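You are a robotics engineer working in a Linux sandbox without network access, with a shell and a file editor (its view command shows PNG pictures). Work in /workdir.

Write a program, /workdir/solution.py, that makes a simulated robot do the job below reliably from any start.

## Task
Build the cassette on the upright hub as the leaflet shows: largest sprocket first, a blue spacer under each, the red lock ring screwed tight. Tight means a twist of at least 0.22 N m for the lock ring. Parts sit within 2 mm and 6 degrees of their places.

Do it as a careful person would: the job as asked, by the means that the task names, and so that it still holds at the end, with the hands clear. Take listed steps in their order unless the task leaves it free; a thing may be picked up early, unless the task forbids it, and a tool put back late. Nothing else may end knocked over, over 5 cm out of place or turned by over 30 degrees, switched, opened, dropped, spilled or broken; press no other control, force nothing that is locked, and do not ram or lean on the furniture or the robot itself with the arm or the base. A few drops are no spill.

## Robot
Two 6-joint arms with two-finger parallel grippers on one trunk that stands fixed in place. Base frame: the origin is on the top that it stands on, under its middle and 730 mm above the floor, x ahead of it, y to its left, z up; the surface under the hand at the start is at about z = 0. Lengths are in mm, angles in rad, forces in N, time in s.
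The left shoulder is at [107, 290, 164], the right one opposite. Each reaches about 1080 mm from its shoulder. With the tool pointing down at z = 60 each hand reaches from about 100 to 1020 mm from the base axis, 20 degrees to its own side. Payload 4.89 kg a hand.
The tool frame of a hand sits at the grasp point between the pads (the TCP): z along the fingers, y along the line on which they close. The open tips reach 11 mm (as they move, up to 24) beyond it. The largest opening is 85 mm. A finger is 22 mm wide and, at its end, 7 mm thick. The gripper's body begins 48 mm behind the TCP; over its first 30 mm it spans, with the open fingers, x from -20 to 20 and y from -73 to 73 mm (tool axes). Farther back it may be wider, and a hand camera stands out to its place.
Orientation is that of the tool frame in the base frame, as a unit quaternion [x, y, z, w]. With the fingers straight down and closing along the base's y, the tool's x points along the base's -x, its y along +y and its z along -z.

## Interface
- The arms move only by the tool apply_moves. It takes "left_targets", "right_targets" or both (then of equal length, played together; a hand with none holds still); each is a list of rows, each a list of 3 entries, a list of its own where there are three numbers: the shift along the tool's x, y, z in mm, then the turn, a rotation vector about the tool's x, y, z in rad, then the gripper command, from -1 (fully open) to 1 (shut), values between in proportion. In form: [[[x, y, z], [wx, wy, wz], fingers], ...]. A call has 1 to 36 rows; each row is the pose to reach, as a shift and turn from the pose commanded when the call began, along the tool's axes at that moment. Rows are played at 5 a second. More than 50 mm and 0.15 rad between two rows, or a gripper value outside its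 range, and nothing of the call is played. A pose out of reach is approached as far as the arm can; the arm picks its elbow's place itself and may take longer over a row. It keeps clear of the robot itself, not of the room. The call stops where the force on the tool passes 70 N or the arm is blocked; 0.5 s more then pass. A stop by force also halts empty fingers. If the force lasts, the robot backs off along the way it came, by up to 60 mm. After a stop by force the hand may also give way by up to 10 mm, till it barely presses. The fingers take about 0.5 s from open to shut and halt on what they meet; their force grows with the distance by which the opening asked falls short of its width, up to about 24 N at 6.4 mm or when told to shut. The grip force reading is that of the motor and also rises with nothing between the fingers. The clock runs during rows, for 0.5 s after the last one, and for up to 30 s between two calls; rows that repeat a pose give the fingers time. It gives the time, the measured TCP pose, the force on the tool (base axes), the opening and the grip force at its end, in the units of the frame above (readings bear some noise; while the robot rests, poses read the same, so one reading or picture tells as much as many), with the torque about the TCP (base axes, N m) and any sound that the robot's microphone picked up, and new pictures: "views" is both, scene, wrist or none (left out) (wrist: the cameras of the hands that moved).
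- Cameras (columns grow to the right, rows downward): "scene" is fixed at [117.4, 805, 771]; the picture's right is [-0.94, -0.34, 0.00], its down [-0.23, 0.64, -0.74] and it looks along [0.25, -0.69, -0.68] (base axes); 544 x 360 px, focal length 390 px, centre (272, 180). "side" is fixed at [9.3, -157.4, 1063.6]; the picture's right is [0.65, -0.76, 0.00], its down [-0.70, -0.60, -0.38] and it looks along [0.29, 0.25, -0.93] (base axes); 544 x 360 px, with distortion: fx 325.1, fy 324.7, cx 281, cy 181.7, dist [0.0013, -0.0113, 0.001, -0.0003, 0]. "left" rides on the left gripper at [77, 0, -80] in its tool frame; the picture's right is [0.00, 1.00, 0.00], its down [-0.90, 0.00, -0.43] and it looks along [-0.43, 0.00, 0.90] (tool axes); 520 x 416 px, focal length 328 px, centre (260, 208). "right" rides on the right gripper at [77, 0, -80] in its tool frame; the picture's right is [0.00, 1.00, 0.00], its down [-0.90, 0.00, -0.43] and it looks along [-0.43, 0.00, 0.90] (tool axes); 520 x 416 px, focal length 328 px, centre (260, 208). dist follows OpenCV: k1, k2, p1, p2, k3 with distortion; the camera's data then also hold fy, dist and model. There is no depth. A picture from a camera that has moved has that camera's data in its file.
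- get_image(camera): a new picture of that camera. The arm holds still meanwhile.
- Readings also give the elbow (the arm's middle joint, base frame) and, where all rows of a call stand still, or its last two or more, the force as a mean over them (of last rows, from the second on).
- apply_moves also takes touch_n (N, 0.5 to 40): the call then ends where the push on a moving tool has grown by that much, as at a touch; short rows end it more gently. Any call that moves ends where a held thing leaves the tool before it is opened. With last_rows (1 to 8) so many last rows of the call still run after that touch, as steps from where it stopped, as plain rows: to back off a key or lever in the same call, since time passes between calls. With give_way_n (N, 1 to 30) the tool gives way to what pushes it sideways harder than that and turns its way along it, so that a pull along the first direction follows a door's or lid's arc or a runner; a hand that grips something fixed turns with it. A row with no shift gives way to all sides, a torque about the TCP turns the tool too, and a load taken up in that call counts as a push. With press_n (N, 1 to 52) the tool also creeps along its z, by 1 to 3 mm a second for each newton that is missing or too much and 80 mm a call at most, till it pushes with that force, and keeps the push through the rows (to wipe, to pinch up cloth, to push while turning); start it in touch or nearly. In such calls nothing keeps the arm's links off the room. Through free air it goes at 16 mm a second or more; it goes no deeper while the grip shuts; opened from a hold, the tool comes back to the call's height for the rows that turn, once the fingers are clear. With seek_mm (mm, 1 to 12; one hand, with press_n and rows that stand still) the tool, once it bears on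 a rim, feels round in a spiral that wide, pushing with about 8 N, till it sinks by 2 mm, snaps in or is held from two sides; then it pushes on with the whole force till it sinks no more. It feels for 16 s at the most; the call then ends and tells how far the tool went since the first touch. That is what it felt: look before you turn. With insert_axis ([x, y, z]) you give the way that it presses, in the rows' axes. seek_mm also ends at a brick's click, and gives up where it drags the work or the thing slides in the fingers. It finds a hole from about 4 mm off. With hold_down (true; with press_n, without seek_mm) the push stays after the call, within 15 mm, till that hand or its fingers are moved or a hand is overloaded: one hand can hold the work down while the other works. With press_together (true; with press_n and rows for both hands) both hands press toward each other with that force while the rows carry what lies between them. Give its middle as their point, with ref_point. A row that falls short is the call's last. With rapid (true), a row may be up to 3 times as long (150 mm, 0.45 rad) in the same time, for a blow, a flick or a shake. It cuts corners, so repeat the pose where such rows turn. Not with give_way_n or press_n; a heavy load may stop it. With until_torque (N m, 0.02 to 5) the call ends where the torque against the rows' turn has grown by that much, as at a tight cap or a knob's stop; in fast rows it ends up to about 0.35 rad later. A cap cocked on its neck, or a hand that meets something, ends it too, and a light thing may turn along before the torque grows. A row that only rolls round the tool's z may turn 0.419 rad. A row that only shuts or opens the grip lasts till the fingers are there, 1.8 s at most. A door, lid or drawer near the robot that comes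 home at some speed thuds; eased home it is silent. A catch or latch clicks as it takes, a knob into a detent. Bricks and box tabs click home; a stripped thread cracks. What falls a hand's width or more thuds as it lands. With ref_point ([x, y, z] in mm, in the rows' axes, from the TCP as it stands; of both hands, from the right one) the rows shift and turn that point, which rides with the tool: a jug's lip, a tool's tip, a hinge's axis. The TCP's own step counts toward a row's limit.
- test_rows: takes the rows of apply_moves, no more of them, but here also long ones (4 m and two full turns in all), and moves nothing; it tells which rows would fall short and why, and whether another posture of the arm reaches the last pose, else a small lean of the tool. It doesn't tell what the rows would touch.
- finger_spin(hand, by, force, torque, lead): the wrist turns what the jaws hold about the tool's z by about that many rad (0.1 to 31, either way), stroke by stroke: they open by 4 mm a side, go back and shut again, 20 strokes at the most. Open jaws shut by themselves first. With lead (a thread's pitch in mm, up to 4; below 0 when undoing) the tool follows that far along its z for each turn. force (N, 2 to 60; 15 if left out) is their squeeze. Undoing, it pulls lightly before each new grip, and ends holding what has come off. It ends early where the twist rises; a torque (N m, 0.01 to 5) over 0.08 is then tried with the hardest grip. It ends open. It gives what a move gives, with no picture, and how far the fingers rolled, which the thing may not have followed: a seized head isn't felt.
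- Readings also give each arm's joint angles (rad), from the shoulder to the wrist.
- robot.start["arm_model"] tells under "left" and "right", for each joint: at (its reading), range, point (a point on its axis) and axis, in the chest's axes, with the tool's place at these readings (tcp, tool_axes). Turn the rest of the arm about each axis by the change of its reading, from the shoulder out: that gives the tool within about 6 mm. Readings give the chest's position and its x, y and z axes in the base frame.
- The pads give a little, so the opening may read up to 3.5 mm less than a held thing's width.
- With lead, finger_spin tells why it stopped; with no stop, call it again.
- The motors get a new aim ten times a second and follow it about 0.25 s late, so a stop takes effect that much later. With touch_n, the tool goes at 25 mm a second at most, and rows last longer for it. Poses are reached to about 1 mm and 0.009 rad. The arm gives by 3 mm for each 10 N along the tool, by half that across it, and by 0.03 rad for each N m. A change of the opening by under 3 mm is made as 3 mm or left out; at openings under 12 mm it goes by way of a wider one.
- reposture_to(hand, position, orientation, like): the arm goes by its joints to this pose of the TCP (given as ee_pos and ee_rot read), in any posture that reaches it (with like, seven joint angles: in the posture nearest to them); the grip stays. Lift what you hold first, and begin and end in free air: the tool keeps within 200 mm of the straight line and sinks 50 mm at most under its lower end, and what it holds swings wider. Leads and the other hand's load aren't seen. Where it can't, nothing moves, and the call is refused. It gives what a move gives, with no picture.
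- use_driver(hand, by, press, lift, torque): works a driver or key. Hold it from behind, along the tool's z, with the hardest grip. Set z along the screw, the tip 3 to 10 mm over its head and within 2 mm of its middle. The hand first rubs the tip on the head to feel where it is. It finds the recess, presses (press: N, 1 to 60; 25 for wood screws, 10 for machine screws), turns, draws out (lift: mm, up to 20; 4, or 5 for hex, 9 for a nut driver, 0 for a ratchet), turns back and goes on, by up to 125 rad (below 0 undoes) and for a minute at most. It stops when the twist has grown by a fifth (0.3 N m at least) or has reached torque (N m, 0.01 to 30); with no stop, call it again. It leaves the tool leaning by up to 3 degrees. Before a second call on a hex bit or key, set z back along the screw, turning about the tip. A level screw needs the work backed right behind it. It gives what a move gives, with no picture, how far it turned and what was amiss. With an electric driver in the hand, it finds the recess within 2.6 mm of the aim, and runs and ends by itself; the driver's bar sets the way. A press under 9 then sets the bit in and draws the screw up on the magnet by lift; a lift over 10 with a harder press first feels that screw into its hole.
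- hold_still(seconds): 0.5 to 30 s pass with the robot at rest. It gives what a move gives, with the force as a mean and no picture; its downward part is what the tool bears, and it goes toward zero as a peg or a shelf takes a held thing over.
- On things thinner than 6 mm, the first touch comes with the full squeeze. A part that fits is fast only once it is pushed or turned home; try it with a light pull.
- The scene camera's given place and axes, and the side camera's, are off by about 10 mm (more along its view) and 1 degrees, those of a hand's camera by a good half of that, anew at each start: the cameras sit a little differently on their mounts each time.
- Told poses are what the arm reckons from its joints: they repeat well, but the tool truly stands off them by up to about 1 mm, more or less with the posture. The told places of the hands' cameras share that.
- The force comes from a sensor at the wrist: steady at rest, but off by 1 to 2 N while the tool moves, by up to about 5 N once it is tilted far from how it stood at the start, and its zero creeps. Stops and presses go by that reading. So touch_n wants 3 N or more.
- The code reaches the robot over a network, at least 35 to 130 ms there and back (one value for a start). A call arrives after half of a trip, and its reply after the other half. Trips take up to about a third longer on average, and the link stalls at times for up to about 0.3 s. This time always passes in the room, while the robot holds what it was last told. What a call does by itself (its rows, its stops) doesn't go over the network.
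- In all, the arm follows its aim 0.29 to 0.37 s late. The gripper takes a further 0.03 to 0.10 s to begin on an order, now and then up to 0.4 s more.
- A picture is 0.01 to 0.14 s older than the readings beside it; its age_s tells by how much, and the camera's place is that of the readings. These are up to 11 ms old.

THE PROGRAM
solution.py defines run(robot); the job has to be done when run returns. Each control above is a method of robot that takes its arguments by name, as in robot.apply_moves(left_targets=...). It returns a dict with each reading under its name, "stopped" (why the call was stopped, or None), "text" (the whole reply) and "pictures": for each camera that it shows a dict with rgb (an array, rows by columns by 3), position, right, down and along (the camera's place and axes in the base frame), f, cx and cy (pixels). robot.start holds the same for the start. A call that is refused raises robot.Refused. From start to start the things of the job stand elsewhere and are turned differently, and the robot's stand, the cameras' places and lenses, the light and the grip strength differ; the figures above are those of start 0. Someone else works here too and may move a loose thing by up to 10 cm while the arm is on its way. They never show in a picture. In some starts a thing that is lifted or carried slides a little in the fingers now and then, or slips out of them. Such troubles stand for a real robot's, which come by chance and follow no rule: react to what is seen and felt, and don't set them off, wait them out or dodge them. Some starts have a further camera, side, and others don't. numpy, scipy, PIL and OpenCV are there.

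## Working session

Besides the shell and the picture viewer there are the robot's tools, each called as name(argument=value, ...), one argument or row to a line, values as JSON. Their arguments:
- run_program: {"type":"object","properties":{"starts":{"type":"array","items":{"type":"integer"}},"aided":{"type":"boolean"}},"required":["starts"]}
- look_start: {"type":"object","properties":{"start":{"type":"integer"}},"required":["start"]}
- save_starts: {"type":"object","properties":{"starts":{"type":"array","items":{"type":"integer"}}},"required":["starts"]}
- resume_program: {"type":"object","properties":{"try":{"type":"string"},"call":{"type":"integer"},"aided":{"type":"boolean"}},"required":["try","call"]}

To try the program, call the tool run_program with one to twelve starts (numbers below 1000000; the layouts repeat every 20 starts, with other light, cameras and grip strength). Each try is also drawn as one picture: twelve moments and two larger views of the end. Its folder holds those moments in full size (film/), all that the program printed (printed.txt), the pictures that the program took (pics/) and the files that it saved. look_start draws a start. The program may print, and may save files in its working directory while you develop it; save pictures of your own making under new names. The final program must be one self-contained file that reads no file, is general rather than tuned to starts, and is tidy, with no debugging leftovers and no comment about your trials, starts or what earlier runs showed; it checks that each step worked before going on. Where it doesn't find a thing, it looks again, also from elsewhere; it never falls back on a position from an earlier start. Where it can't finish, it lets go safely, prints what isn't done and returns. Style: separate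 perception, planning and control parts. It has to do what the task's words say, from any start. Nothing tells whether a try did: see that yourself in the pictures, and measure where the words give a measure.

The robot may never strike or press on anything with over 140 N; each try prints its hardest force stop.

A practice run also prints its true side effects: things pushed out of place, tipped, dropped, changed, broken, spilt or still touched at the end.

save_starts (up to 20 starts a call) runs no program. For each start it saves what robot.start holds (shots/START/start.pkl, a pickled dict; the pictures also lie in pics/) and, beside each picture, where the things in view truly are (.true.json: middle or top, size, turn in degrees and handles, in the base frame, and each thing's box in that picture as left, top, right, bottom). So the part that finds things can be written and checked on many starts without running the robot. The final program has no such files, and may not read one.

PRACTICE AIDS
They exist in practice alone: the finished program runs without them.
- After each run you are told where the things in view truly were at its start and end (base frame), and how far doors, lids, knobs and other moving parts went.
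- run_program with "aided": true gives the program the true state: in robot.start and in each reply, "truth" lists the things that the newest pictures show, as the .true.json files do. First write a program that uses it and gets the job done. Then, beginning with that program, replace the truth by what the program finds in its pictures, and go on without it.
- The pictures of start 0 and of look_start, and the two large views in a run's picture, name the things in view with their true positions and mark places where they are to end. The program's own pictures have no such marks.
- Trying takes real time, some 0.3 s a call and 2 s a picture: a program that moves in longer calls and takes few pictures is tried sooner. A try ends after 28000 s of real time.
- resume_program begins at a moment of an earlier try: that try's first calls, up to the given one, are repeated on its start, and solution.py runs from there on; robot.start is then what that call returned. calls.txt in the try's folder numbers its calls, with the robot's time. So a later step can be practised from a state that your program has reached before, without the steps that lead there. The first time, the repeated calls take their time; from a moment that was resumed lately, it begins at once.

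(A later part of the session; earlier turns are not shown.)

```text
 102.0 mm and 0.0 rad; no clear posture reaches the last pose from here; it does with the tool turned by [-0.332, -0.367, 0.157] rad about the base axes)", 'truth': [{'name': 'cassette spacer', 'centre': [220.0, 235.0, 26.0], 'size': [41.0, 41.0, 3.0], 'yaw': -90.0, 'tilt': 0, 'foot_top_z': [24.0, 27.0]}, {'name': 'eighteen tooth sprocket', 'centre': [417.0, -40.0, 25.0], 'size': [77.0, 77.0, 2.0], 'yaw': -90.0, 'tilt': 0, 'foot_top_z': [24.0, 26.0]}, {'name': 'cassette spacer', 'centre': [220.0, 325.0, 26.0], 'size': [41.0, 41.0, 3.0], 'yaw': -90.0, 'tilt': 0, 'foot_top_z': [24.0, 27.0]}, {'name': 'seventeen tooth sprocket', 'centre': [213.0, -145.0, 25.0], 'size': [73.0, 73.0, 2.0], 'yaw': -73.0, 'tilt': 0, 'foot_top_z': [24.0, 26.0]}, {'name': 'cassette spacer', 'centre': [220.0, 415.0, 26.0], 'size': [41.0, 41.0, 3.0], 'yaw': -90.0, 'tilt': 0, 'foot_top_z': [24.0, 27.0]}, {'name': 'sixteen tooth sprocket', 'centre': [417.0, -250.0, 25.0], 'size': [69.0, 69.0, 2.0], 'yaw': -56.0, 'tilt': 0, 'foot_top_z': [24.0, 26.0]}, {'name': 'cassette spacer', 'centre': [315.0, 235.0, 26.0], 'size': [41.0, 41.0, 3.0], 'yaw': -90.0, 'tilt': 0, 'foot_top_z': [24.0, 27.0]}, {'name': 'fifteen tooth sprocket', 'centre': [315.0, -145.0, 25.0], 'size': [65.0, 65.0, 2.0], 'yaw': -39.0, 'tilt': 0, 'foot_top_z': [24.0, 26.0]}, {'name': 'cassette spacer', 'centre': [315.0, 325.0, 26.0], 'size': [41.0, 41.0, 3.0], 'yaw': -90.0, 'tilt': 0, 'foot_top_z': [24.0, 27.0]}, {'name': 'fourteen tooth sprocket', 'centre': [417.0, -145.0, 25.0], 'size': [61.0, 61.0, 2.0], 'yaw': -22.0, 'tilt': 0, 'foot_top_z': [24.0, 26.0]}, {'name': 'cassette spacer', 'centre': [315.0, 415.0, 26.0], 'size': [41.0, 41.0, 3.0], 'yaw': -90.0, 'tilt': 0, 'foot_top_z':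 [24.0, 27.0]}, {'name': 'thirteen tooth sprocket', 'centre': [213.0, -40.0, 25.0], 'size': [57.0, 57.0, 2.0], 'yaw': -5.0, 'tilt': 0, 'foot_top_z': [24.0, 26.0]}, {'name': 'cassette spacer', 'centre': [410.0, 235.0, 26.0], 'size': [41.0, 41.0, 3.0], 'yaw': -90.0, 'tilt': 0, 'foot_top_z': [24.0, 27.0]}, {'name': 'twelve tooth sprocket', 'centre': [315.0, -250.0, 25.0], 'size': [53.0, 53.0, 2.0], 'yaw': 12.0, 'tilt': 0, 'foot_top_z': [24.0, 26.0]}, {'name': 'cassette spacer', 'centre': [410.0, 325.0, 26.0], 'size': [41.0, 41.0, 3.0], 'yaw': -90.0, 'tilt': 0, 'foot_top_z': [24.0, 27.0]}, {'name': 'eleven tooth sprocket', 'centre': [315.0, -40.0, 25.0], 'size': [49.0, 49.0, 2.0], 'yaw': 29.0, 'tilt': 0, 'foot_top_z': [24.0, 26.0]}], 'pictures': {}}

start 18: the program ran to its end; ended at 49 s after 38 calls; force stops 0; side effects: none; picture: runs/011_start18/film.png
truly, at the start (base frame, mm): cassette spacer middle [220.0, 235.0, 26.0], turned -90.0 degrees; eighteen tooth sprocket middle [417.0, -40.0, 25.0], turned -90.0 degrees; cassette spacer middle [220.0, 325.0, 26.0], turned -90.0 degrees; seventeen tooth sprocket middle [213.0, -145.0, 25.0], turned -73.0 degrees; cassette spacer middle [220.0, 415.0, 26.0], turned -90.0 degrees; sixteen tooth sprocket middle [417.0, -250.0, 25.0], turned -56.0 degrees; cassette spacer middle [315.0, 235.0, 26.0], turned -90.0 degrees; fifteen tooth sprocket middle [315.0, -145.0, 25.0], turned -39.0 degrees; cassette spacer middle [315.0, 325.0, 26.0], turned -90.0 degrees; fourteen tooth sprocket middle [417.0, -145.0, 25.0], turned -22.0 degrees; cassette spacer middle [315.0, 415.0, 26.0], turned -90.0 degrees; thirteen tooth sprocket middle [213.0, -40.0, 25.0], turned -5.0 degrees; cassette spacer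 middle [410.0, 235.0, 26.0], turned -90.0 degrees; twelve tooth sprocket middle [315.0, -250.0, 25.0], turned 12.0 degrees; cassette spacer middle [410.0, 325.0, 26.0], turned -90.0 degrees; eleven tooth sprocket middle [315.0, -40.0, 25.0], turned 29.0 degrees
truly, at the end (base frame, mm): cassette spacer middle [220.0, 235.0, 26.0], turned -90.0 degrees; eighteen tooth sprocket middle [417.0, -40.0, 25.0], turned -90.0 degrees; cassette spacer middle [220.0, 325.0, 26.0], turned -90.0 degrees; seventeen tooth sprocket middle [213.0, -145.0, 25.0], turned -73.0 degrees; cassette spacer middle [220.0, 415.0, 26.0], turned -90.0 degrees; sixteen tooth sprocket middle [417.0, -250.0, 25.0], turned -56.0 degrees; cassette spacer middle [315.0, 235.0, 26.0], turned -90.0 degrees; fifteen tooth sprocket middle [315.0, -145.0, 25.0], turned -39.0 degrees; cassette spacer middle [315.0, 325.0, 26.0], turned -90.0 degrees; fourteen tooth sprocket middle [417.0, -145.0, 25.0], turned -22.0 degrees; cassette spacer middle [315.0, 415.0, 26.0], turned -90.0 degrees; thirteen tooth sprocket middle [213.0, -40.0, 25.0], turned -5.0 degrees; cassette spacer middle [410.0, 235.0, 26.0], turned -90.0 degrees; twelve tooth sprocket middle [315.0, -250.0, 25.0], turned 12.0 degrees; cassette spacer middle [410.0, 325.0, 26.0], turned -90.0 degrees; eleven tooth sprocket middle [315.0, -40.0, 25.0], turned 29.0 degrees
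rt by 102.0 mm and 0.0 rad; no clear posture reaches the last pose from here; it does with the tool turned by [0.0, -0.524, 0.0] rad about the base axes)", 'truth': [{'name': 'cassette spacer', 'centre': [220.0, 235.0, 26.0], 'size': [41.0, 41.0, 3.0], 'yaw': -90.0, 'tilt': 0, 'foot_top_z': [24.0, 27.0]}, {'name': 'eighteen tooth sprocket', 'centre': [417.0, -40.0, 25.0], 'size': [77.0, 77.0, 2.0], 'yaw': -90.0, 'tilt': 0, 'foot_top_z': [24.0, 26.0]}, {'name': 'cassette spacer', 'centre': [220.0, 325.0, 26.0], 'size': [41.0, 41.0, 3.0], 'yaw': -90.0, 'tilt': 0, 'foot_top_z': [24.0, 27.0]}, {'name': 'seventeen tooth sprocket', 'centre': [213.0, -145.0, 25.0], 'size': [73.0, 73.0, 2.0], 'yaw': -73.0, 'tilt': 0, 'foot_top_z': [24.0, 26.0]}, {'name': 'cassette spacer', 'centre': [220.0, 415.0, 26.0], 'size': [41.0, 41.0, 3.0], 'yaw': -90.0, 'tilt': 0, 'foot_top_z': [24.0, 27.0]}, {'name': 'sixteen tooth sprocket', 'centre': [417.0, -250.0, 25.0], 'size': [69.0, 69.0, 2.0], 'yaw': -56.0, 'tilt': 0, 'foot_top_z': [24.0, 26.0]}, {'name': 'cassette spacer', 'centre': [315.0, 235.0, 26.0], 'size': [41.0, 41.0, 3.0], 'yaw': -90.0, 'tilt': 0, 'foot_top_z': [24.0, 27.0]}, {'name': 'fifteen tooth sprocket', 'centre': [315.0, -145.0, 25.0], 'size': [65.0, 65.0, 2.0], 'yaw': -39.0, 'tilt': 0, 'foot_top_z': [24.0, 26.0]}, {'name': 'cassette spacer', 'centre': [315.0, 325.0, 26.0], 'size': [41.0, 41.0, 3.0], 'yaw': -90.0, 'tilt': 0, 'foot_top_z': [24.0, 27.0]}, {'name': 'fourteen tooth sprocket', 'centre': [417.0, -145.0, 25.0], 'size': [61.0, 61.0, 2.0], 'yaw': -22.0, 'tilt': 0, 'foot_top_z': [24.0, 26.0]}, {'name': 'cassette spacer', 'centre': [315.0, 415.0, 26.0], 'size': [41.0, 41.0, 3.0], 'yaw': -90.0, 'tilt': 0, 'foot_top_z': [24.0, 27.0]}, {'name': 'thirteen tooth sprocket', 'centre':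 [213.0, -40.0, 25.0], 'size': [57.0, 57.0, 2.0], 'yaw': -5.0, 'tilt': 0, 'foot_top_z': [24.0, 26.0]}, {'name': 'cassette spacer', 'centre': [410.0, 235.0, 26.0], 'size': [41.0, 41.0, 3.0], 'yaw': -90.0, 'tilt': 0, 'foot_top_z': [24.0, 27.0]}, {'name': 'twelve tooth sprocket', 'centre': [315.0, -250.0, 25.0], 'size': [53.0, 53.0, 2.0], 'yaw': 12.0, 'tilt': 0, 'foot_top_z': [24.0, 26.0]}, {'name': 'cassette spacer', 'centre': [410.0, 325.0, 26.0], 'size': [41.0, 41.0, 3.0], 'yaw': -90.0, 'tilt': 0, 'foot_top_z': [24.0, 27.0]}, {'name': 'eleven tooth sprocket', 'centre': [315.0, -40.0, 25.0], 'size': [49.0, 49.0, 2.0], 'yaw': 29.0, 'tilt': 0, 'foot_top_z': [24.0, 26.0]}], 'pictures': {}}
```

```bash
cd /workdir; for d in runs/01[1-9]* runs/02*; do echo $d; head -3 $d/printed.txt | cut -c1-200; done; tail -2 runs/011*/printed.txt
```

```text
runs/011_start1
[329.61 100.33 130.15] yaw 90.26 tilt [0. 0.]
right [334.65  94.95 133.11] yaw 89.75 tilt [0. 0.] [216 288 360 240 240 360] [194 198 202 192 123 231] [-2.1539  1.7418 -1.456  -0.0081 -0.0064  0.0068]
left [334.87  95.15 133.98] yaw 89.93 tilt [0. 0.] [240 288 360 240 240 360] [208 201 223 190 127 234] [ 2.2313 -0.4939  0.5027  0.0094 -0.0067  0.0004]
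runs/011_start10
[333.06  98.81 126.95] yaw 89.66 tilt [0. 0.]
right [335.11  95.06 134.27] yaw 90.31 tilt [0. 0.] [240 288 360 240 240 360] [201 199 209 181 131 224] [-2.987   1.3262 -3.3897 -0.0024  0.002  -0.0106]
left [336.07  95.07 133.45] yaw 90.55 tilt [0. 0.] [240 288 360 240 240 360] [219 217 213 188 113 225] [-0.6596  8.3864 -3.4089 -0.0053  0.0031 -0.0118]
runs/011_start12
[336.71  93.56 125.  ] yaw 90.15 tilt [0. 0.]
right [334.99  95.05 134.13] yaw 89.80 tilt [0. 0.] [216 288 360 240 240 360] [174 215 216 192 128 230] [-0.4896 -2.6233 -5.7631 -0.0015  0.0062  0.0056]
left [335.25  95.51 133.38] yaw 90.19 tilt [0. 0.] [240 288 360 240 240 360] [209 191 196 179 100 217] [-1.2205  2.9791  5.2067  0.0019  0.0022 -0.0069]
runs/011_start13
[335.22 104.23 120.46] yaw 89.65 tilt [0. 0.]
right [335.41  95.13 134.08] yaw 90.05 tilt [0. 0.] [216 288 360 240 240 360] [185 188 208 191 131 246] [ -3.4537  -5.1639 -13.3299  -0.0133  -0.0124  -0.0061]
left [334.97  94.78 133.99] yaw 90.00 tilt [0. 0.] [240 288 360 240 240 360] [208 188 221 191 124 214] [-1.7631  3.1533  1.2674 -0.0054 -0.0137  0.0065]
runs/011_start15
[335.96  86.54 141.47] yaw 90.00 tilt [0. 0.]
right [334.37  95.41 133.49] yaw 90.23 tilt [0. 0.] [216 288 360 240 240 360] [185 214 218 193 122 206] [10.3559 -5.5649 10.1162 -0.0106 -0.001  -0.0048]
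left [334.79  94.74 133.97] yaw 90.29 tilt [0. 0.] [240 288 360 240 240 360] [207 229 217 192 118 231] [-1.1537  5.0648  1.3538 -0.0053 -0.006   0.0084]
runs/011_start16
[335.86 101.73 128.54] yaw 90.07 tilt [0. 0.]
right [334.77  95.1  133.45] yaw 89.80 tilt [0. 0.] [216 288 360 240 240 360] [189 198 194 188 136 225] [-4.8582 -2.267  -0.7743 -0.0026 -0.0005  0.0028]
left [334.81  94.9  134.76] yaw 89.80 tilt [0. 0.] [240 288 360 240 240 360] [217 224 213 192 116 230] [  1.5139   3.7712 -14.9184   0.0041  -0.0135   0.0024]
runs/011_start18
[329.5   93.65 144.73] yaw 89.62 tilt [0. 0.]
right [335.94  95.38 133.39] yaw 90.12 tilt [0. 0.] [240 288 360 240 240 360] [221 223 194 192 102 238] [ 1.6767  7.9815 14.3489  0.0042  0.004  -0.011 ]
left [335.77  95.44 134.12] yaw 89.88 tilt [0. 0.] [192 288 360 240 240 360] [167 227 206 198 109 231] [-0.6063 -4.1225 -3.4473 -0.0139 -0.0006  0.0011]
runs/011_start2
[384.97  46.38 119.87] yaw 89.66 tilt [0. 0.]
right [384.64  45.1  134.35] yaw 89.72 tilt [0. 0.] [192 288 360 240 240 360] [163 205 211 191 125 235] [ -0.2679  -3.5441 -14.2214  -0.0082  -0.0034  -0.0041]
left [385.11  45.13 133.79] yaw 90.12 tilt [0. 0.] [216 288 360 240 240 360] [182 213 222 191 120 259] [-8.5442 -2.3057 -6.321   0.0044 -0.0005 -0.0004]
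runs/011_start4
[390.43  99.59 142.12] yaw 89.69 tilt [0. 0.]
right [384.42  95.36 133.82] yaw 89.67 tilt [0. 0.] [240 288 360 240 240 360] [195 211 214 188 135 200] [-1.7425 -2.9859  8.5576  0.0083 -0.0067  0.0017]
left [384.57  94.89 133.58] yaw 90.18 tilt [0. 0.] [240 288 360 240 240 360] [191 197 209 180 108 211] [ 0.7837 -1.1149  6.2951 -0.0008  0.0042  0.0048]
runs/011_start5
[328.81  91.52 128.05] yaw 89.92 tilt [0. 0.]
right [334.85  93.97 134.62] yaw 89.96 tilt [0. 0.] [240 288 360 240 240 360] [210 175 202 192 131 225] [ 3.2639  4.6076 -2.1702 -0.0027  0.0029 -0.0033]
left [334.54  95.2  133.51] yaw 90.49 tilt [0. 0.] [240 288 360 240 240 360] [202 209 227 190 126 242] [-0.6829 -1.3677  0.2172 -0.0023  0.008  -0.0129]
runs/011_start6
[387.27  94.77 139.63] yaw 90.02 tilt [0. 0.]
right [384.52  95.26 134.39] yaw 89.54 tilt [0. 0.] [240 288 360 240 240 360] [200 206 224 189 130 211] [ 2.0096 -4.6332  7.6582 -0.0054 -0.0031  0.0087]
left [385.35  95.22 134.  ] yaw 90.05 tilt [0. 0.] [240 288 360 240 240 360] [213 186 206 188 113 216] [-2.9094  0.0335 -1.933  -0.0016  0.0036  0.0036]
runs/011_start7
[327.08  96.52 120.76] yaw 90.07 tilt [0. 0.]
right [335.52  95.21 133.47] yaw 89.98 tilt [0. 0.] [240 288 360 240 240 360] [209 196 178 190 106 245] [  2.1483   7.4562 -10.3678  -0.0019  -0.0063   0.    ]
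left [335.93  94.8  134.19] yaw 90.24 tilt [0. 0.] [240 288 360 240 240 360] [200 197 219 192 114 219] [ 0.5649  2.6646  1.9823 -0.0106  0.0047 -0.0073]
runs/02*head: cannot open 'runs/02*/printed.txt' for reading: No such file or directory
tail: option used in invalid context -- 2
```

```bash
cd /workdir && ls && ls src runs tmp | head -120 && cat src/10_head.py
```

```text
pics
runs
shots
solution.py
src
src_old1
start0
tmp
runs:
002_start1
003_start0
004_start0
005_start0
006_start0
007_start0
008_start0
009_start0
010_start0
011_start1
011_start10
011_start12
011_start13
011_start15
011_start16
011_start18
011_start2
011_start4
011_start5
011_start6
011_start7

src:
10_head.py
20_percep.py
21_search.py
40_arm.py
dev1.py
dev2.py
dev3.py
dev4.py
dev5.py
dev6.py
dev_base.py

tmp:
a.png
b.png
c.png
cal0.py
cal1.py
geo.py
hubfit.py
lib0.py
m0.npy
m1.npy
m1.py
mont.py
off.py
prof.py
scenes0.png
scenes1.png
sp.py
sp2.py
t.py
"""Build a bicycle cassette on an upright hub with two arms.

Lengths are in mm and angles in rad, in the robot's base frame unless a name says otherwise.
The file has three parts: perception (pictures to poses), planning (poses to grasps and
paths) and control (arms, and the steps of the job with their checks).
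"""
from dataclasses import dataclass
from itertools import product

import cv2
import numpy as np
from scipy.ndimage import gaussian_filter, map_coordinates, maximum_filter
from scipy.optimize import least_squares
from scipy.signal import fftconvolve
from scipy.spatial.transform import Rotation

# Heights of the work place.
BOARD_TOP = 12.0
POST_SEAT = 24.0

# The hub. Its origin is the middle of its upper rim, and its x axis runs through a spline.
HUB_HEIGHT = 120.8
PLATE_HALF, PLATE_THICKNESS = (75.0, 50.0), 12.0
FLANGE_RADIUS, FLANGE_LEVEL = 29.8, -48.1
AXLE_RADIUS, AXLE_LEVEL = 6.1, 5.6
TIP_RADIUS, TIP_LEVEL = 5.1, 7.1
RIM_RADIUS = 15.35
STACK_BASE = -37.0
SPLINES = 9

# The sprockets. A tooth's outline is given about the pitch circle, from gap to tip.
# A sprocket's x axis runs through a notch of its bore and a gap between its teeth.
CHAIN_PITCH = 12.7
TOOTH_OUTLINE = (-3.78, -3.65, -3.35, -2.6, -1.47, -0.3, 0.72, 1.97, 2.47, 2.77, 2.95)
BORE_RADIUS, NOTCH_RADIUS, NOTCH_WIDTH = 16.35, 17.45, np.radians(17.3)

# The gripper, in its tool frame.
FULL_OPENING = 85.3
CAMERA_PLACE = np.array([77.0, 0.0, -80.0])
CAMERA_LEAN = 0.444

UP = np.array([0.0, 0.0, 1.0])


class Trouble(Exception):
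    """A step cannot be completed."""


def turn(vector):
    return Rotation.from_rotvec(vector).as_matrix()


def wrap(angle, period=2 * np.pi):
    return (angle + period / 2) % period - period / 2


def heading(angle):
    """Level unit vectors at the given angles."""
    angle = np.asarray(angle, float)
    return np.stack([np.cos(angle), np.sin(angle), np.zeros_like(angle)], -1)


@dataclass(frozen=True)
class Pose:
    """A place p and axes R (as columns). a @ b is b, given in a's frame, seen from outside."""
    p: np.ndarray
    R: np.ndarray

    @staticmethod
    def level(p, yaw=0.0):
        return Pose(np.array(p, float), turn(UP * yaw))

    def __matmul__(self, other):
        return Pose(self.p + self.R @ other.p, self.R @ other.R)

    def inverse(self):
        return Pose(-self.R.T @ self.p, self.R.T)

    def apply(self, points):
        return np.asarray(points) @ self.R.T + self.p

    def shifted(self, shift):
        return Pose(self.p + shift, self.R)

    def at_height(self, z):
        return Pose(np.array([self.p[0], self.p[1], z]), self.R)

    def nudged(self, step):
        """This pose after a shift (step[:3]) and turn (step[3:]) along its own axes."""
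        return self @ Pose(np.array(step[:3], float), turn(step[3:]))

    def step_to(self, other):
        local = self.inverse() @ other
        return np.r_[local.p, Rotation.from_matrix(local.R).as_rotvec()]

    @property
    def yaw(self):
        return float(np.arctan2(self.R[1, 0] - self.R[0, 1], self.R[0, 0] + self.R[1, 1]))

    @property
    def tilt(self):
        return float(np.arccos(np.clip(self.R[2, 2], -1, 1)))


IDENTITY = Pose.level([0, 0, 0])
FINGERS_DOWN = Pose(np.zeros(3), np.diag([-1.0, 1.0, -1.0]))


def tip_reach(opening):
    """How far the finger tips stand beyond the TCP: they swing on links as the jaws move."""
    return float(np.sqrt(57.15 ** 2 - (opening / 2 - 5) ** 2) - 32.7)



def pitch_radius(teeth):
    return CHAIN_PITCH / 2 / np.sin(np.pi / teeth)


@dataclass(frozen=True)
class Part:
    """A kind of part. Its origin is the middle of its top face; the finger tips go bite below that."""
    name: str
    radius: float
    bore: float
    height: float
    bite: float
    tint: str = None
    teeth: int = 0

    @property
    def width(self):
        return 2 * self.radius


SPACER = Part('spacer', radius=20.5, bore=17.55, height=3.0, bite=4.5, tint='blue')
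LOCK_RING = Part('lock ring', radius=20.0, bore=11.0, height=10.5, bite=5.0, tint='red')
SPROCKETS = [Part(f'{n}-tooth sprocket', radius=pitch_radius(n) + 1.9, bore=BORE_RADIUS, height=1.8, bite=3.3, teeth=n)
             for n in range(18, 10, -1)]
STACK = [part for sprocket in SPROCKETS for part in (SPACER, sprocket)]
```

```bash
cd /workdir && cat src/20_percep.py src/21_search.py
```

```text
# ======================================================================================
# Perception
# ======================================================================================

# Mixes of the logarithms of red, green and blue. The tints don't change with light or shade.
TINTS = {'light': (1 / 3, 1 / 3, 1 / 3), 'blue': (-1, 0, 1), 'green': (-1, 1, 0), 'red': (1, -1, 0)}


def logarithm(colours):
    return np.log(colours + 8)


class View:
    """One picture of a hand's camera. mount is how the camera sits off its told place."""

    def __init__(self, picture, opening, mount=IDENTITY, offset=0.0):
        axes = np.stack([picture['right'], picture['down'], picture['along']], 1)
        self.told = Pose(np.array(picture['position'], float) - offset, Rotation.from_matrix(axes).as_matrix())
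        self.tool = self.told @ self.camera_in_tool().inverse()
        self.focal = float(picture['f'])
        self.centre = np.array([picture['cx'], picture['cy']], float)
        self.opening = opening
        self.rgb = np.asarray(picture['rgb'])
        self.smooth = gaussian_filter(self.rgb.astype(np.float32), (0.6, 0.6, 0))
        self.set_mount(mount)

    @staticmethod
    def camera_in_tool():
        s, c = np.sin(CAMERA_LEAN), np.cos(CAMERA_LEAN)
        return Pose(CAMERA_PLACE, np.array([[0, -c, -s], [1, 0, 0], [0, -s, c]]))

    def set_mount(self, mount):
        self.camera = self.told @ mount
        self.hidden = np.zeros(self.rgb.shape[:2], np.uint8)
        self._hide_fingers()

    def project(self, points, camera=None):
        camera = camera or self.camera
        local = (np.asarray(points) - camera.p) @ camera.R
        return self.centre + self.focal * local[..., :2] / np.maximum(local[..., 2:], 1.0)

    def on_level(self, pixel, z):
        """The point at height z that shows at this pixel."""
        ray = self.camera.R @ np.r_[(np.asarray(pixel) - self.centre) / self.focal, 1.0]
        return self.camera.p + ray * (z - self.camera.p[2]) / ray[2]

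    def sample(self, pixels):
        """Colours at these pixels; nan outside the picture and on the hand's own fingers."""
        where = [pixels[..., 1] - 0.5, pixels[..., 0] - 0.5]
        colours = np.stack([map_coordinates(self.smooth[..., k], where, order=1, cval=np.nan) for k in range(3)], -1)
        colours[map_coordinates(self.hidden, where, order=0) > 0] = np.nan
        return colours

    def hide(self, corners):
        """Leave out of the picture what lies behind the convex body with these corners."""
        pixels = np.round(self.project(corners) - 0.5).astype(np.int32)
        cv2.fillConvexPoly(self.hidden, cv2.convexHull(pixels), 1)

    def _hide_fingers(self):
        half, tip = self.opening / 2, tip_reach(self.opening)
        boxes = [(12, half - 0.5, half + 9, tip - 42, tip + 1), (12, half + 4, half + 16, tip - 50, tip - 6),
                 (19, min(half, 25), 78, -60, tip - 36)]
        for wide, inner, outer, back, front in boxes:
            for side in (-1, 1):
                self.hide(self.tool.apply(list(product((-wide, wide), (side * inner, side * outer), (back, front)))))


@dataclass
class Contour:
    """Edge points of a thing in its own frame, with level normals that point out of the material.

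    The tint falls by at least contrast along the normal (no tint: any change will do). A wall of the given depth
    hangs below the points; where it faces the camera, its lower edge is the outline.
    With far_only, the points whose wall faces the camera are left out.
    """
    points: np.ndarray
    normals: np.ndarray
    tint: str
    contrast: float
    wall: float = 0.0
    rounding: float = 0.0
    far_only: bool = False

    def seen_from(self, eye):
        sight = eye - self.points
        slope = np.arctan2(np.sum(sight * self.normals, 1), sight[:, 2])
        facing = slope > 0
        drop = np.where(facing, self.wall - self.rounding, self.rounding) + self.rounding * np.sin(slope)
        points = self.points - np.outer(drop, UP) - self.normals * (self.rounding * (1 - np.cos(slope)))[:, None]
        keep = ~facing if self.far_only else np.ones(len(facing), bool)
        return points[keep], self.normals[keep]


def circle(radius, z, tint, contrast, inward=False, count=72, **options):
    out = heading(np.arange(count) * 2 * np.pi / count)
    return Contour(out * radius + UP * z, -out if inward else out, tint, contrast, **options)


def locate_edges(view, contour, pose, reach):
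    """Look up to reach pixels across the contour for its edge.

    Returns the model points, where each was found, the normals in the picture, and whether
    each could be seen and was found.
    """
    points, normals = contour.seen_from(pose.inverse().apply(view.camera.p))
    pixels = view.project(pose.apply(points))
    along = view.project(pose.apply(points + 0.1 * np.cross(UP, normals))) - pixels
    outward = view.project(pose.apply(points + 0.1 * normals)) - pixels
    across = along[:, ::-1] * [-1, 1] / (np.linalg.norm(along, axis=1, keepdims=True) + 1e-9)
    across *= np.where(np.sum(across * outward, 1) < 0, -1, 1)[:, None]
    offsets = np.arange(-reach - 2.25, reach + 2.26, 0.25)
    colours = view.sample(pixels[:, None] + across[:, None] * offsets[:, None])
    change, offsets = colours[:, :-8] - colours[:, 8:], offsets[4:-4]
    ratio = logarithm(colours[:, :-8]) - logarithm(colours[:, 8:])
    fall = ratio @ TINTS[contour.tint] if contour.tint else np.linalg.norm(ratio, axis=2)
    visible = ~np.isnan(fall[:, len(offsets) // 2])
    here = fall[:, 5:-5]
    peak = (here >= fall[:, 4:-6]) & (here > fall[:, 6:-4]) & (here > contour.contrast)
    merit = np.sqrt(np.where(peak, here, 0)) * np.exp(-0.5 * (offsets[5:-5] / reach) ** 2)
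    row, best = np.arange(len(points))[:, None], merit.argmax(1)[:, None] + 5
    # Logarithms pull a blurred edge toward its dark side, so the plain colours give its place.
    near = best + np.arange(-5, 6)
    steepness = np.nan_to_num(np.sum(change[row, near] * change[row, best], 2))
    weight = np.maximum(steepness - 0.7 * steepness.max(1, keepdims=True), 0) + 1e-9
    shift = np.sum(weight * offsets[near], 1) / weight.sum(1)
    return points, pixels + across * shift[:, None], across, visible, visible & peak.any(1)


@dataclass
class Fit:
    """A fitted pose, and for each contour how many points were in sight and on an edge."""
    pose: Pose
    visible: np.ndarray
    matched: np.ndarray
    mount: Pose = IDENTITY

    def share(self, contours=slice(None)):
        return float(np.sum(self.matched[contours]) / max(np.sum(self.visible[contours]), 20))


def fit_contours(views, contours, pose, freedom, reaches=(5, 3, 2, 1.5), mount=None):
    """Move a model till its contours lie on the edges in the views.

    freedom is how far each of the six coordinates (along the model's axes) may be off the given
    pose. With a mount, the camera's mount is fitted too, from that one on.
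    """
    freedom = np.array(freedom, float)
    if mount is not None:
        freedom = np.r_[freedom, [10.0] * 3, [0.03] * 3]
    free = freedom > 0

    def unpack(x):
        step = np.zeros(len(free))
        step[free] = x * freedom[free]
        return pose.nudged(step[:6]), None if mount is None else mount.nudged(step[6:])

    def misfits(x, edges):
        model, seat = unpack(x)
        cameras = {view: view.camera if seat is None else view.told @ seat for view in views}
        return [np.sum((view.project(model.apply(points), cameras[view]) - pixels) * across, 1)
                for view, (points, pixels, across, _, _) in edges]

    def residuals(x, edges, scale):
        errors = np.concatenate([e[edge[4]] for e, (_, edge) in zip(misfits(x, edges), edges)])
        return np.r_[np.sign(errors) * scale * np.sqrt(np.log1p((errors / scale) ** 2)), x]

    x = np.zeros(free.sum())
    for reach in reaches:
        edges = [(view, locate_edges(view, c, unpack(x)[0], reach)) for view in views for c in contours]
        x = least_squares(residuals, x, args=(edges, max(0.5, reach / 3)), max_nfev=25, xtol=1e-4).x
        if mount is not None:
            for view in views:
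                view.set_mount(unpack(x)[1])
    counts = [(edge[3].sum(), np.sum(edge[4] & (np.abs(e) < 0.9)))
              for e, (_, edge) in zip(misfits(x, edges), edges)]
    visible, matched = np.reshape(counts, (len(views), len(contours), 2)).sum(0).T
    return Fit(unpack(x)[0], visible, matched, unpack(x)[1] or IDENTITY)


def plate_contour(axis):
    """The two sides of the plate that face along its x (0) or y (1) axis."""
    spread = np.arange(4 - PLATE_HALF[1 - axis], PLATE_HALF[1 - axis] - 3, 4)
    normals = np.repeat(heading([axis * np.pi / 2, (axis + 2) * np.pi / 2]), len(spread), 0)
    points = normals * PLATE_HALF[axis] + np.cross(UP, normals) * np.tile(spread, 2)[:, None]
    return Contour(points + UP * (PLATE_THICKNESS - HUB_HEIGHT), normals, 'green', 0.1, far_only=True)


PLATE = [plate_contour(0), plate_contour(1)]
FLANGE = circle(FLANGE_RADIUS, FLANGE_LEVEL, 'light', 0.12)
AXLE = circle(AXLE_RADIUS, AXLE_LEVEL, 'light', 0.12, count=48)
TIP = circle(TIP_RADIUS, TIP_LEVEL, 'light', 0.12, count=48)
RIM = circle(RIM_RADIUS, 0, 'light', 0.12, inward=True)


def sprocket_contours(teeth):
    def outline(angle):
        phase = np.abs(wrap(angle * teeth / (2 * np.pi), 1))
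        radii = pitch_radius(teeth) + np.interp(phase, np.linspace(0, 0.5, 11), TOOTH_OUTLINE)
        return heading(angle) * radii[:, None]

    angles = (np.arange(teeth)[:, None] + [0, .17, .22, .27, .32, .5, .68, .73, .78, .83]).ravel() * 2 * np.pi / teeth
    normals = np.cross(outline(angles + 0.25 / teeth) - outline(angles - 0.25 / teeth), UP)
    rim = Contour(outline(angles), normals / np.linalg.norm(normals, axis=1, keepdims=True), None, 0.08, far_only=True)
    angles = (np.arange(SPLINES)[:, None] + [-.1, 0, .1, .35, .45, .55, .65]).ravel() * 2 * np.pi / SPLINES
    radii = np.where(np.abs(wrap(angles, 2 * np.pi / SPLINES)) < NOTCH_WIDTH / 2, NOTCH_RADIUS, BORE_RADIUS)
    return [rim, Contour(heading(angles) * radii[:, None], -heading(angles), None, 0.08, far_only=True)]


def ring_contours(part, wall, rounding):
    return [circle(part.radius, 0, part.tint, 0.15, wall=wall, rounding=rounding),
            circle(part.bore, 0, part.tint, 0.15, inward=True, wall=part.height, rounding=rounding)]


CONTOURS = {SPACER: ring_contours(SPACER, 3.0, 0.55), LOCK_RING: ring_contours(LOCK_RING, 6.0, 0.4),
            **{part: sprocket_contours(part.teeth) for part in SPROCKETS}}


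class Plan:
    """A part of a picture, redrawn as a map of the plane through a pose."""

    def __init__(self, view, plane, half, step=1.0):
        self.plane, self.step = plane, step
        self.places = self.grid(half)
        self.logs = logarithm(view.sample(view.project(plane.apply(self.places))))
        self.seen = ~np.isnan(self.logs[..., 0])

    def grid(self, half):
        line = np.arange(-(half // self.step), half // self.step + 1) * self.step
        return np.stack(np.meshgrid(line, line, [0.0], indexing='ij'), -1)[:, :, 0]

    def tint(self, name):
        return np.nan_to_num(self.logs @ TINTS[name])

    def mean(self, values, weights):
        """The weighted mean of the values around each place; nan where too little is in sight."""
        weights = weights[::-1, ::-1] / np.abs(weights).sum()
        cover = fftconvolve(self.seen.astype(float), np.abs(weights), 'same')
        return fftconvolve(values, weights, 'same') / np.maximum(cover, 0.6) * np.where(cover > 0.6, 1, np.nan)

    def peaks(self, score, least, count):
        """Indices of the highest separate peaks."""
        score = np.nan_to_num(score, nan=-1)
        found = np.argwhere((score == maximum_filter(score, int(30 / self.step))) & (score > least))
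        return sorted(map(tuple, found), key=lambda index: -score[index])[:count]

    def pose(self, index, yaw=0.0):
        return self.plane @ Pose.level(self.places[index], yaw)


def ring_guesses(plan, part):
    """Where a ring of the part's colour stands out from what lies around it."""
    distance = np.linalg.norm(plan.grid(part.radius + 9), axis=-1)
    tint = plan.tint(part.tint)
    score = (plan.mean(tint, 1.0 * ((distance > part.bore - 0.5) & (distance < part.radius + 0.5)))
             - plan.mean(tint, 1.0 * ((distance > part.radius + 3) & (distance < part.radius + 9))))
    return [plan.pose(index) for index in plan.peaks(score, 0.15, 12 if part is SPACER else 4)]


def sprocket_guesses(plan, part):
    """Where the picture ripples round a circle as the part's teeth do."""
    around = plan.grid(part.radius + 2)
    band = 1.0 * (np.abs(np.linalg.norm(around, axis=-1) - pitch_radius(part.teeth) + 0.4) < 2.2)
    wave = band * np.exp(1j * part.teeth * np.arctan2(around[..., 1], around[..., 0]))
    guesses = []
    for tint in map(plan.tint, ('blue', 'light')):
        ripple = plan.mean(tint, wave)
        spread = np.sqrt(np.abs(plan.mean(tint ** 2, band) - plan.mean(tint, band) ** 2) + 0.03 ** 2)
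        for index in plan.peaks(np.abs(ripple) / spread, 0.22, 2):
            guesses += [plan.pose(index, np.angle(sign * ripple[index]) / part.teeth) for sign in (1, -1)]
    return guesses


def tilted(pose, angles, count=8):
    """The pose tipped by each of the angles, in count directions."""
    return [pose.nudged([0, 0, 0, *(angle * axis)]) for angle in angles
            for axis in heading(np.arange(count) * 2 * np.pi / count)]


def fit_part(views, part, guesses, shift, tilt, reaches=(4, 2.5, 1.5)):
    """The best fit from any of the guesses. It stops at the first one that leaves no doubt."""
    best = None
    for guess in guesses:
        fit = fit_contours(views, CONTOURS[part], guess, [*shift, tilt, tilt, 0.1 if part.teeth else 0], reaches)
        if best is None or fit.share() > best.share():
            best = fit
        if best.share() > 0.8:
            break
    return best


def find_parts(views, part, near):
    """All parts of a kind that two or more of the views show lying low, within a square about near."""
    found = []
    for view in views:
        plan = Plan(view, Pose.level([*view.on_level(view.centre, POST_SEAT)[:2], POST_SEAT]), 320)
        for guess in (sprocket_guesses if part.teeth else ring_guesses)(plan, part):
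            if not near(guess.p) or any(np.linalg.norm((guess.p - pose.p)[:2]) < 15 for pose in found):
                continue
            fit = fit_part([view], part, [guess] + tilted(guess, (0.35, 0.8)), (5, 5, 10), 0.4)
            if fit.share() < 0.55:
                continue
            sight = (fit.pose.p - view.camera.p) / (view.camera.p[2] - fit.pose.p[2])
            depths = [fit.pose.shifted(sight * (fit.pose.p[2] - z)) for z in (26, 18, 10, 34, 2)]
            fit = fit_part(views, part, depths, (5, 5, 5), 0.3)
            if fit.share() > 0.55 and fit.matched.sum() > 1.1 * fit.visible.sum() / len(views) and fit.pose.p[2] < 50:
                found.append(fit.pose)
    return found


def find_hub(view):
    """The hub's pose, but for half a turn, from the outline of its green plate. None if it doesn't show."""
    top = BOARD_TOP + PLATE_THICKNESS
    plan = Plan(view, Pose.level([*view.on_level(view.centre, top)[:2], top]), 320, 2.5)
    tint, guesses = plan.tint('green'), []
    for yaw in np.arange(0, np.pi, np.pi / 24):
        beyond = np.max(np.abs(plan.grid(105) @ turn(UP * yaw))[..., :2] - PLATE_HALF, -1)
        score = plan.mean(tint, 1.0 * (np.abs(beyond + 6) < 6)) - plan.mean(tint, 1.0 * (np.abs(beyond - 6) < 6))
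        guesses += [(score[index], plan.pose(index, yaw)) for index in plan.peaks(score, 0.08, 1)]
    for _, guess in sorted(guesses, key=lambda item: -item[0])[:4]:
        fit = fit_contours([view], PLATE, guess.at_height(BOARD_TOP + HUB_HEIGHT), [10, 10, 4, 0, 0, 0.2], (8, 5, 3, 2))
        if min(fit.share(0), fit.share(1)) > 0.5:
            return fit.pose
    return None
```

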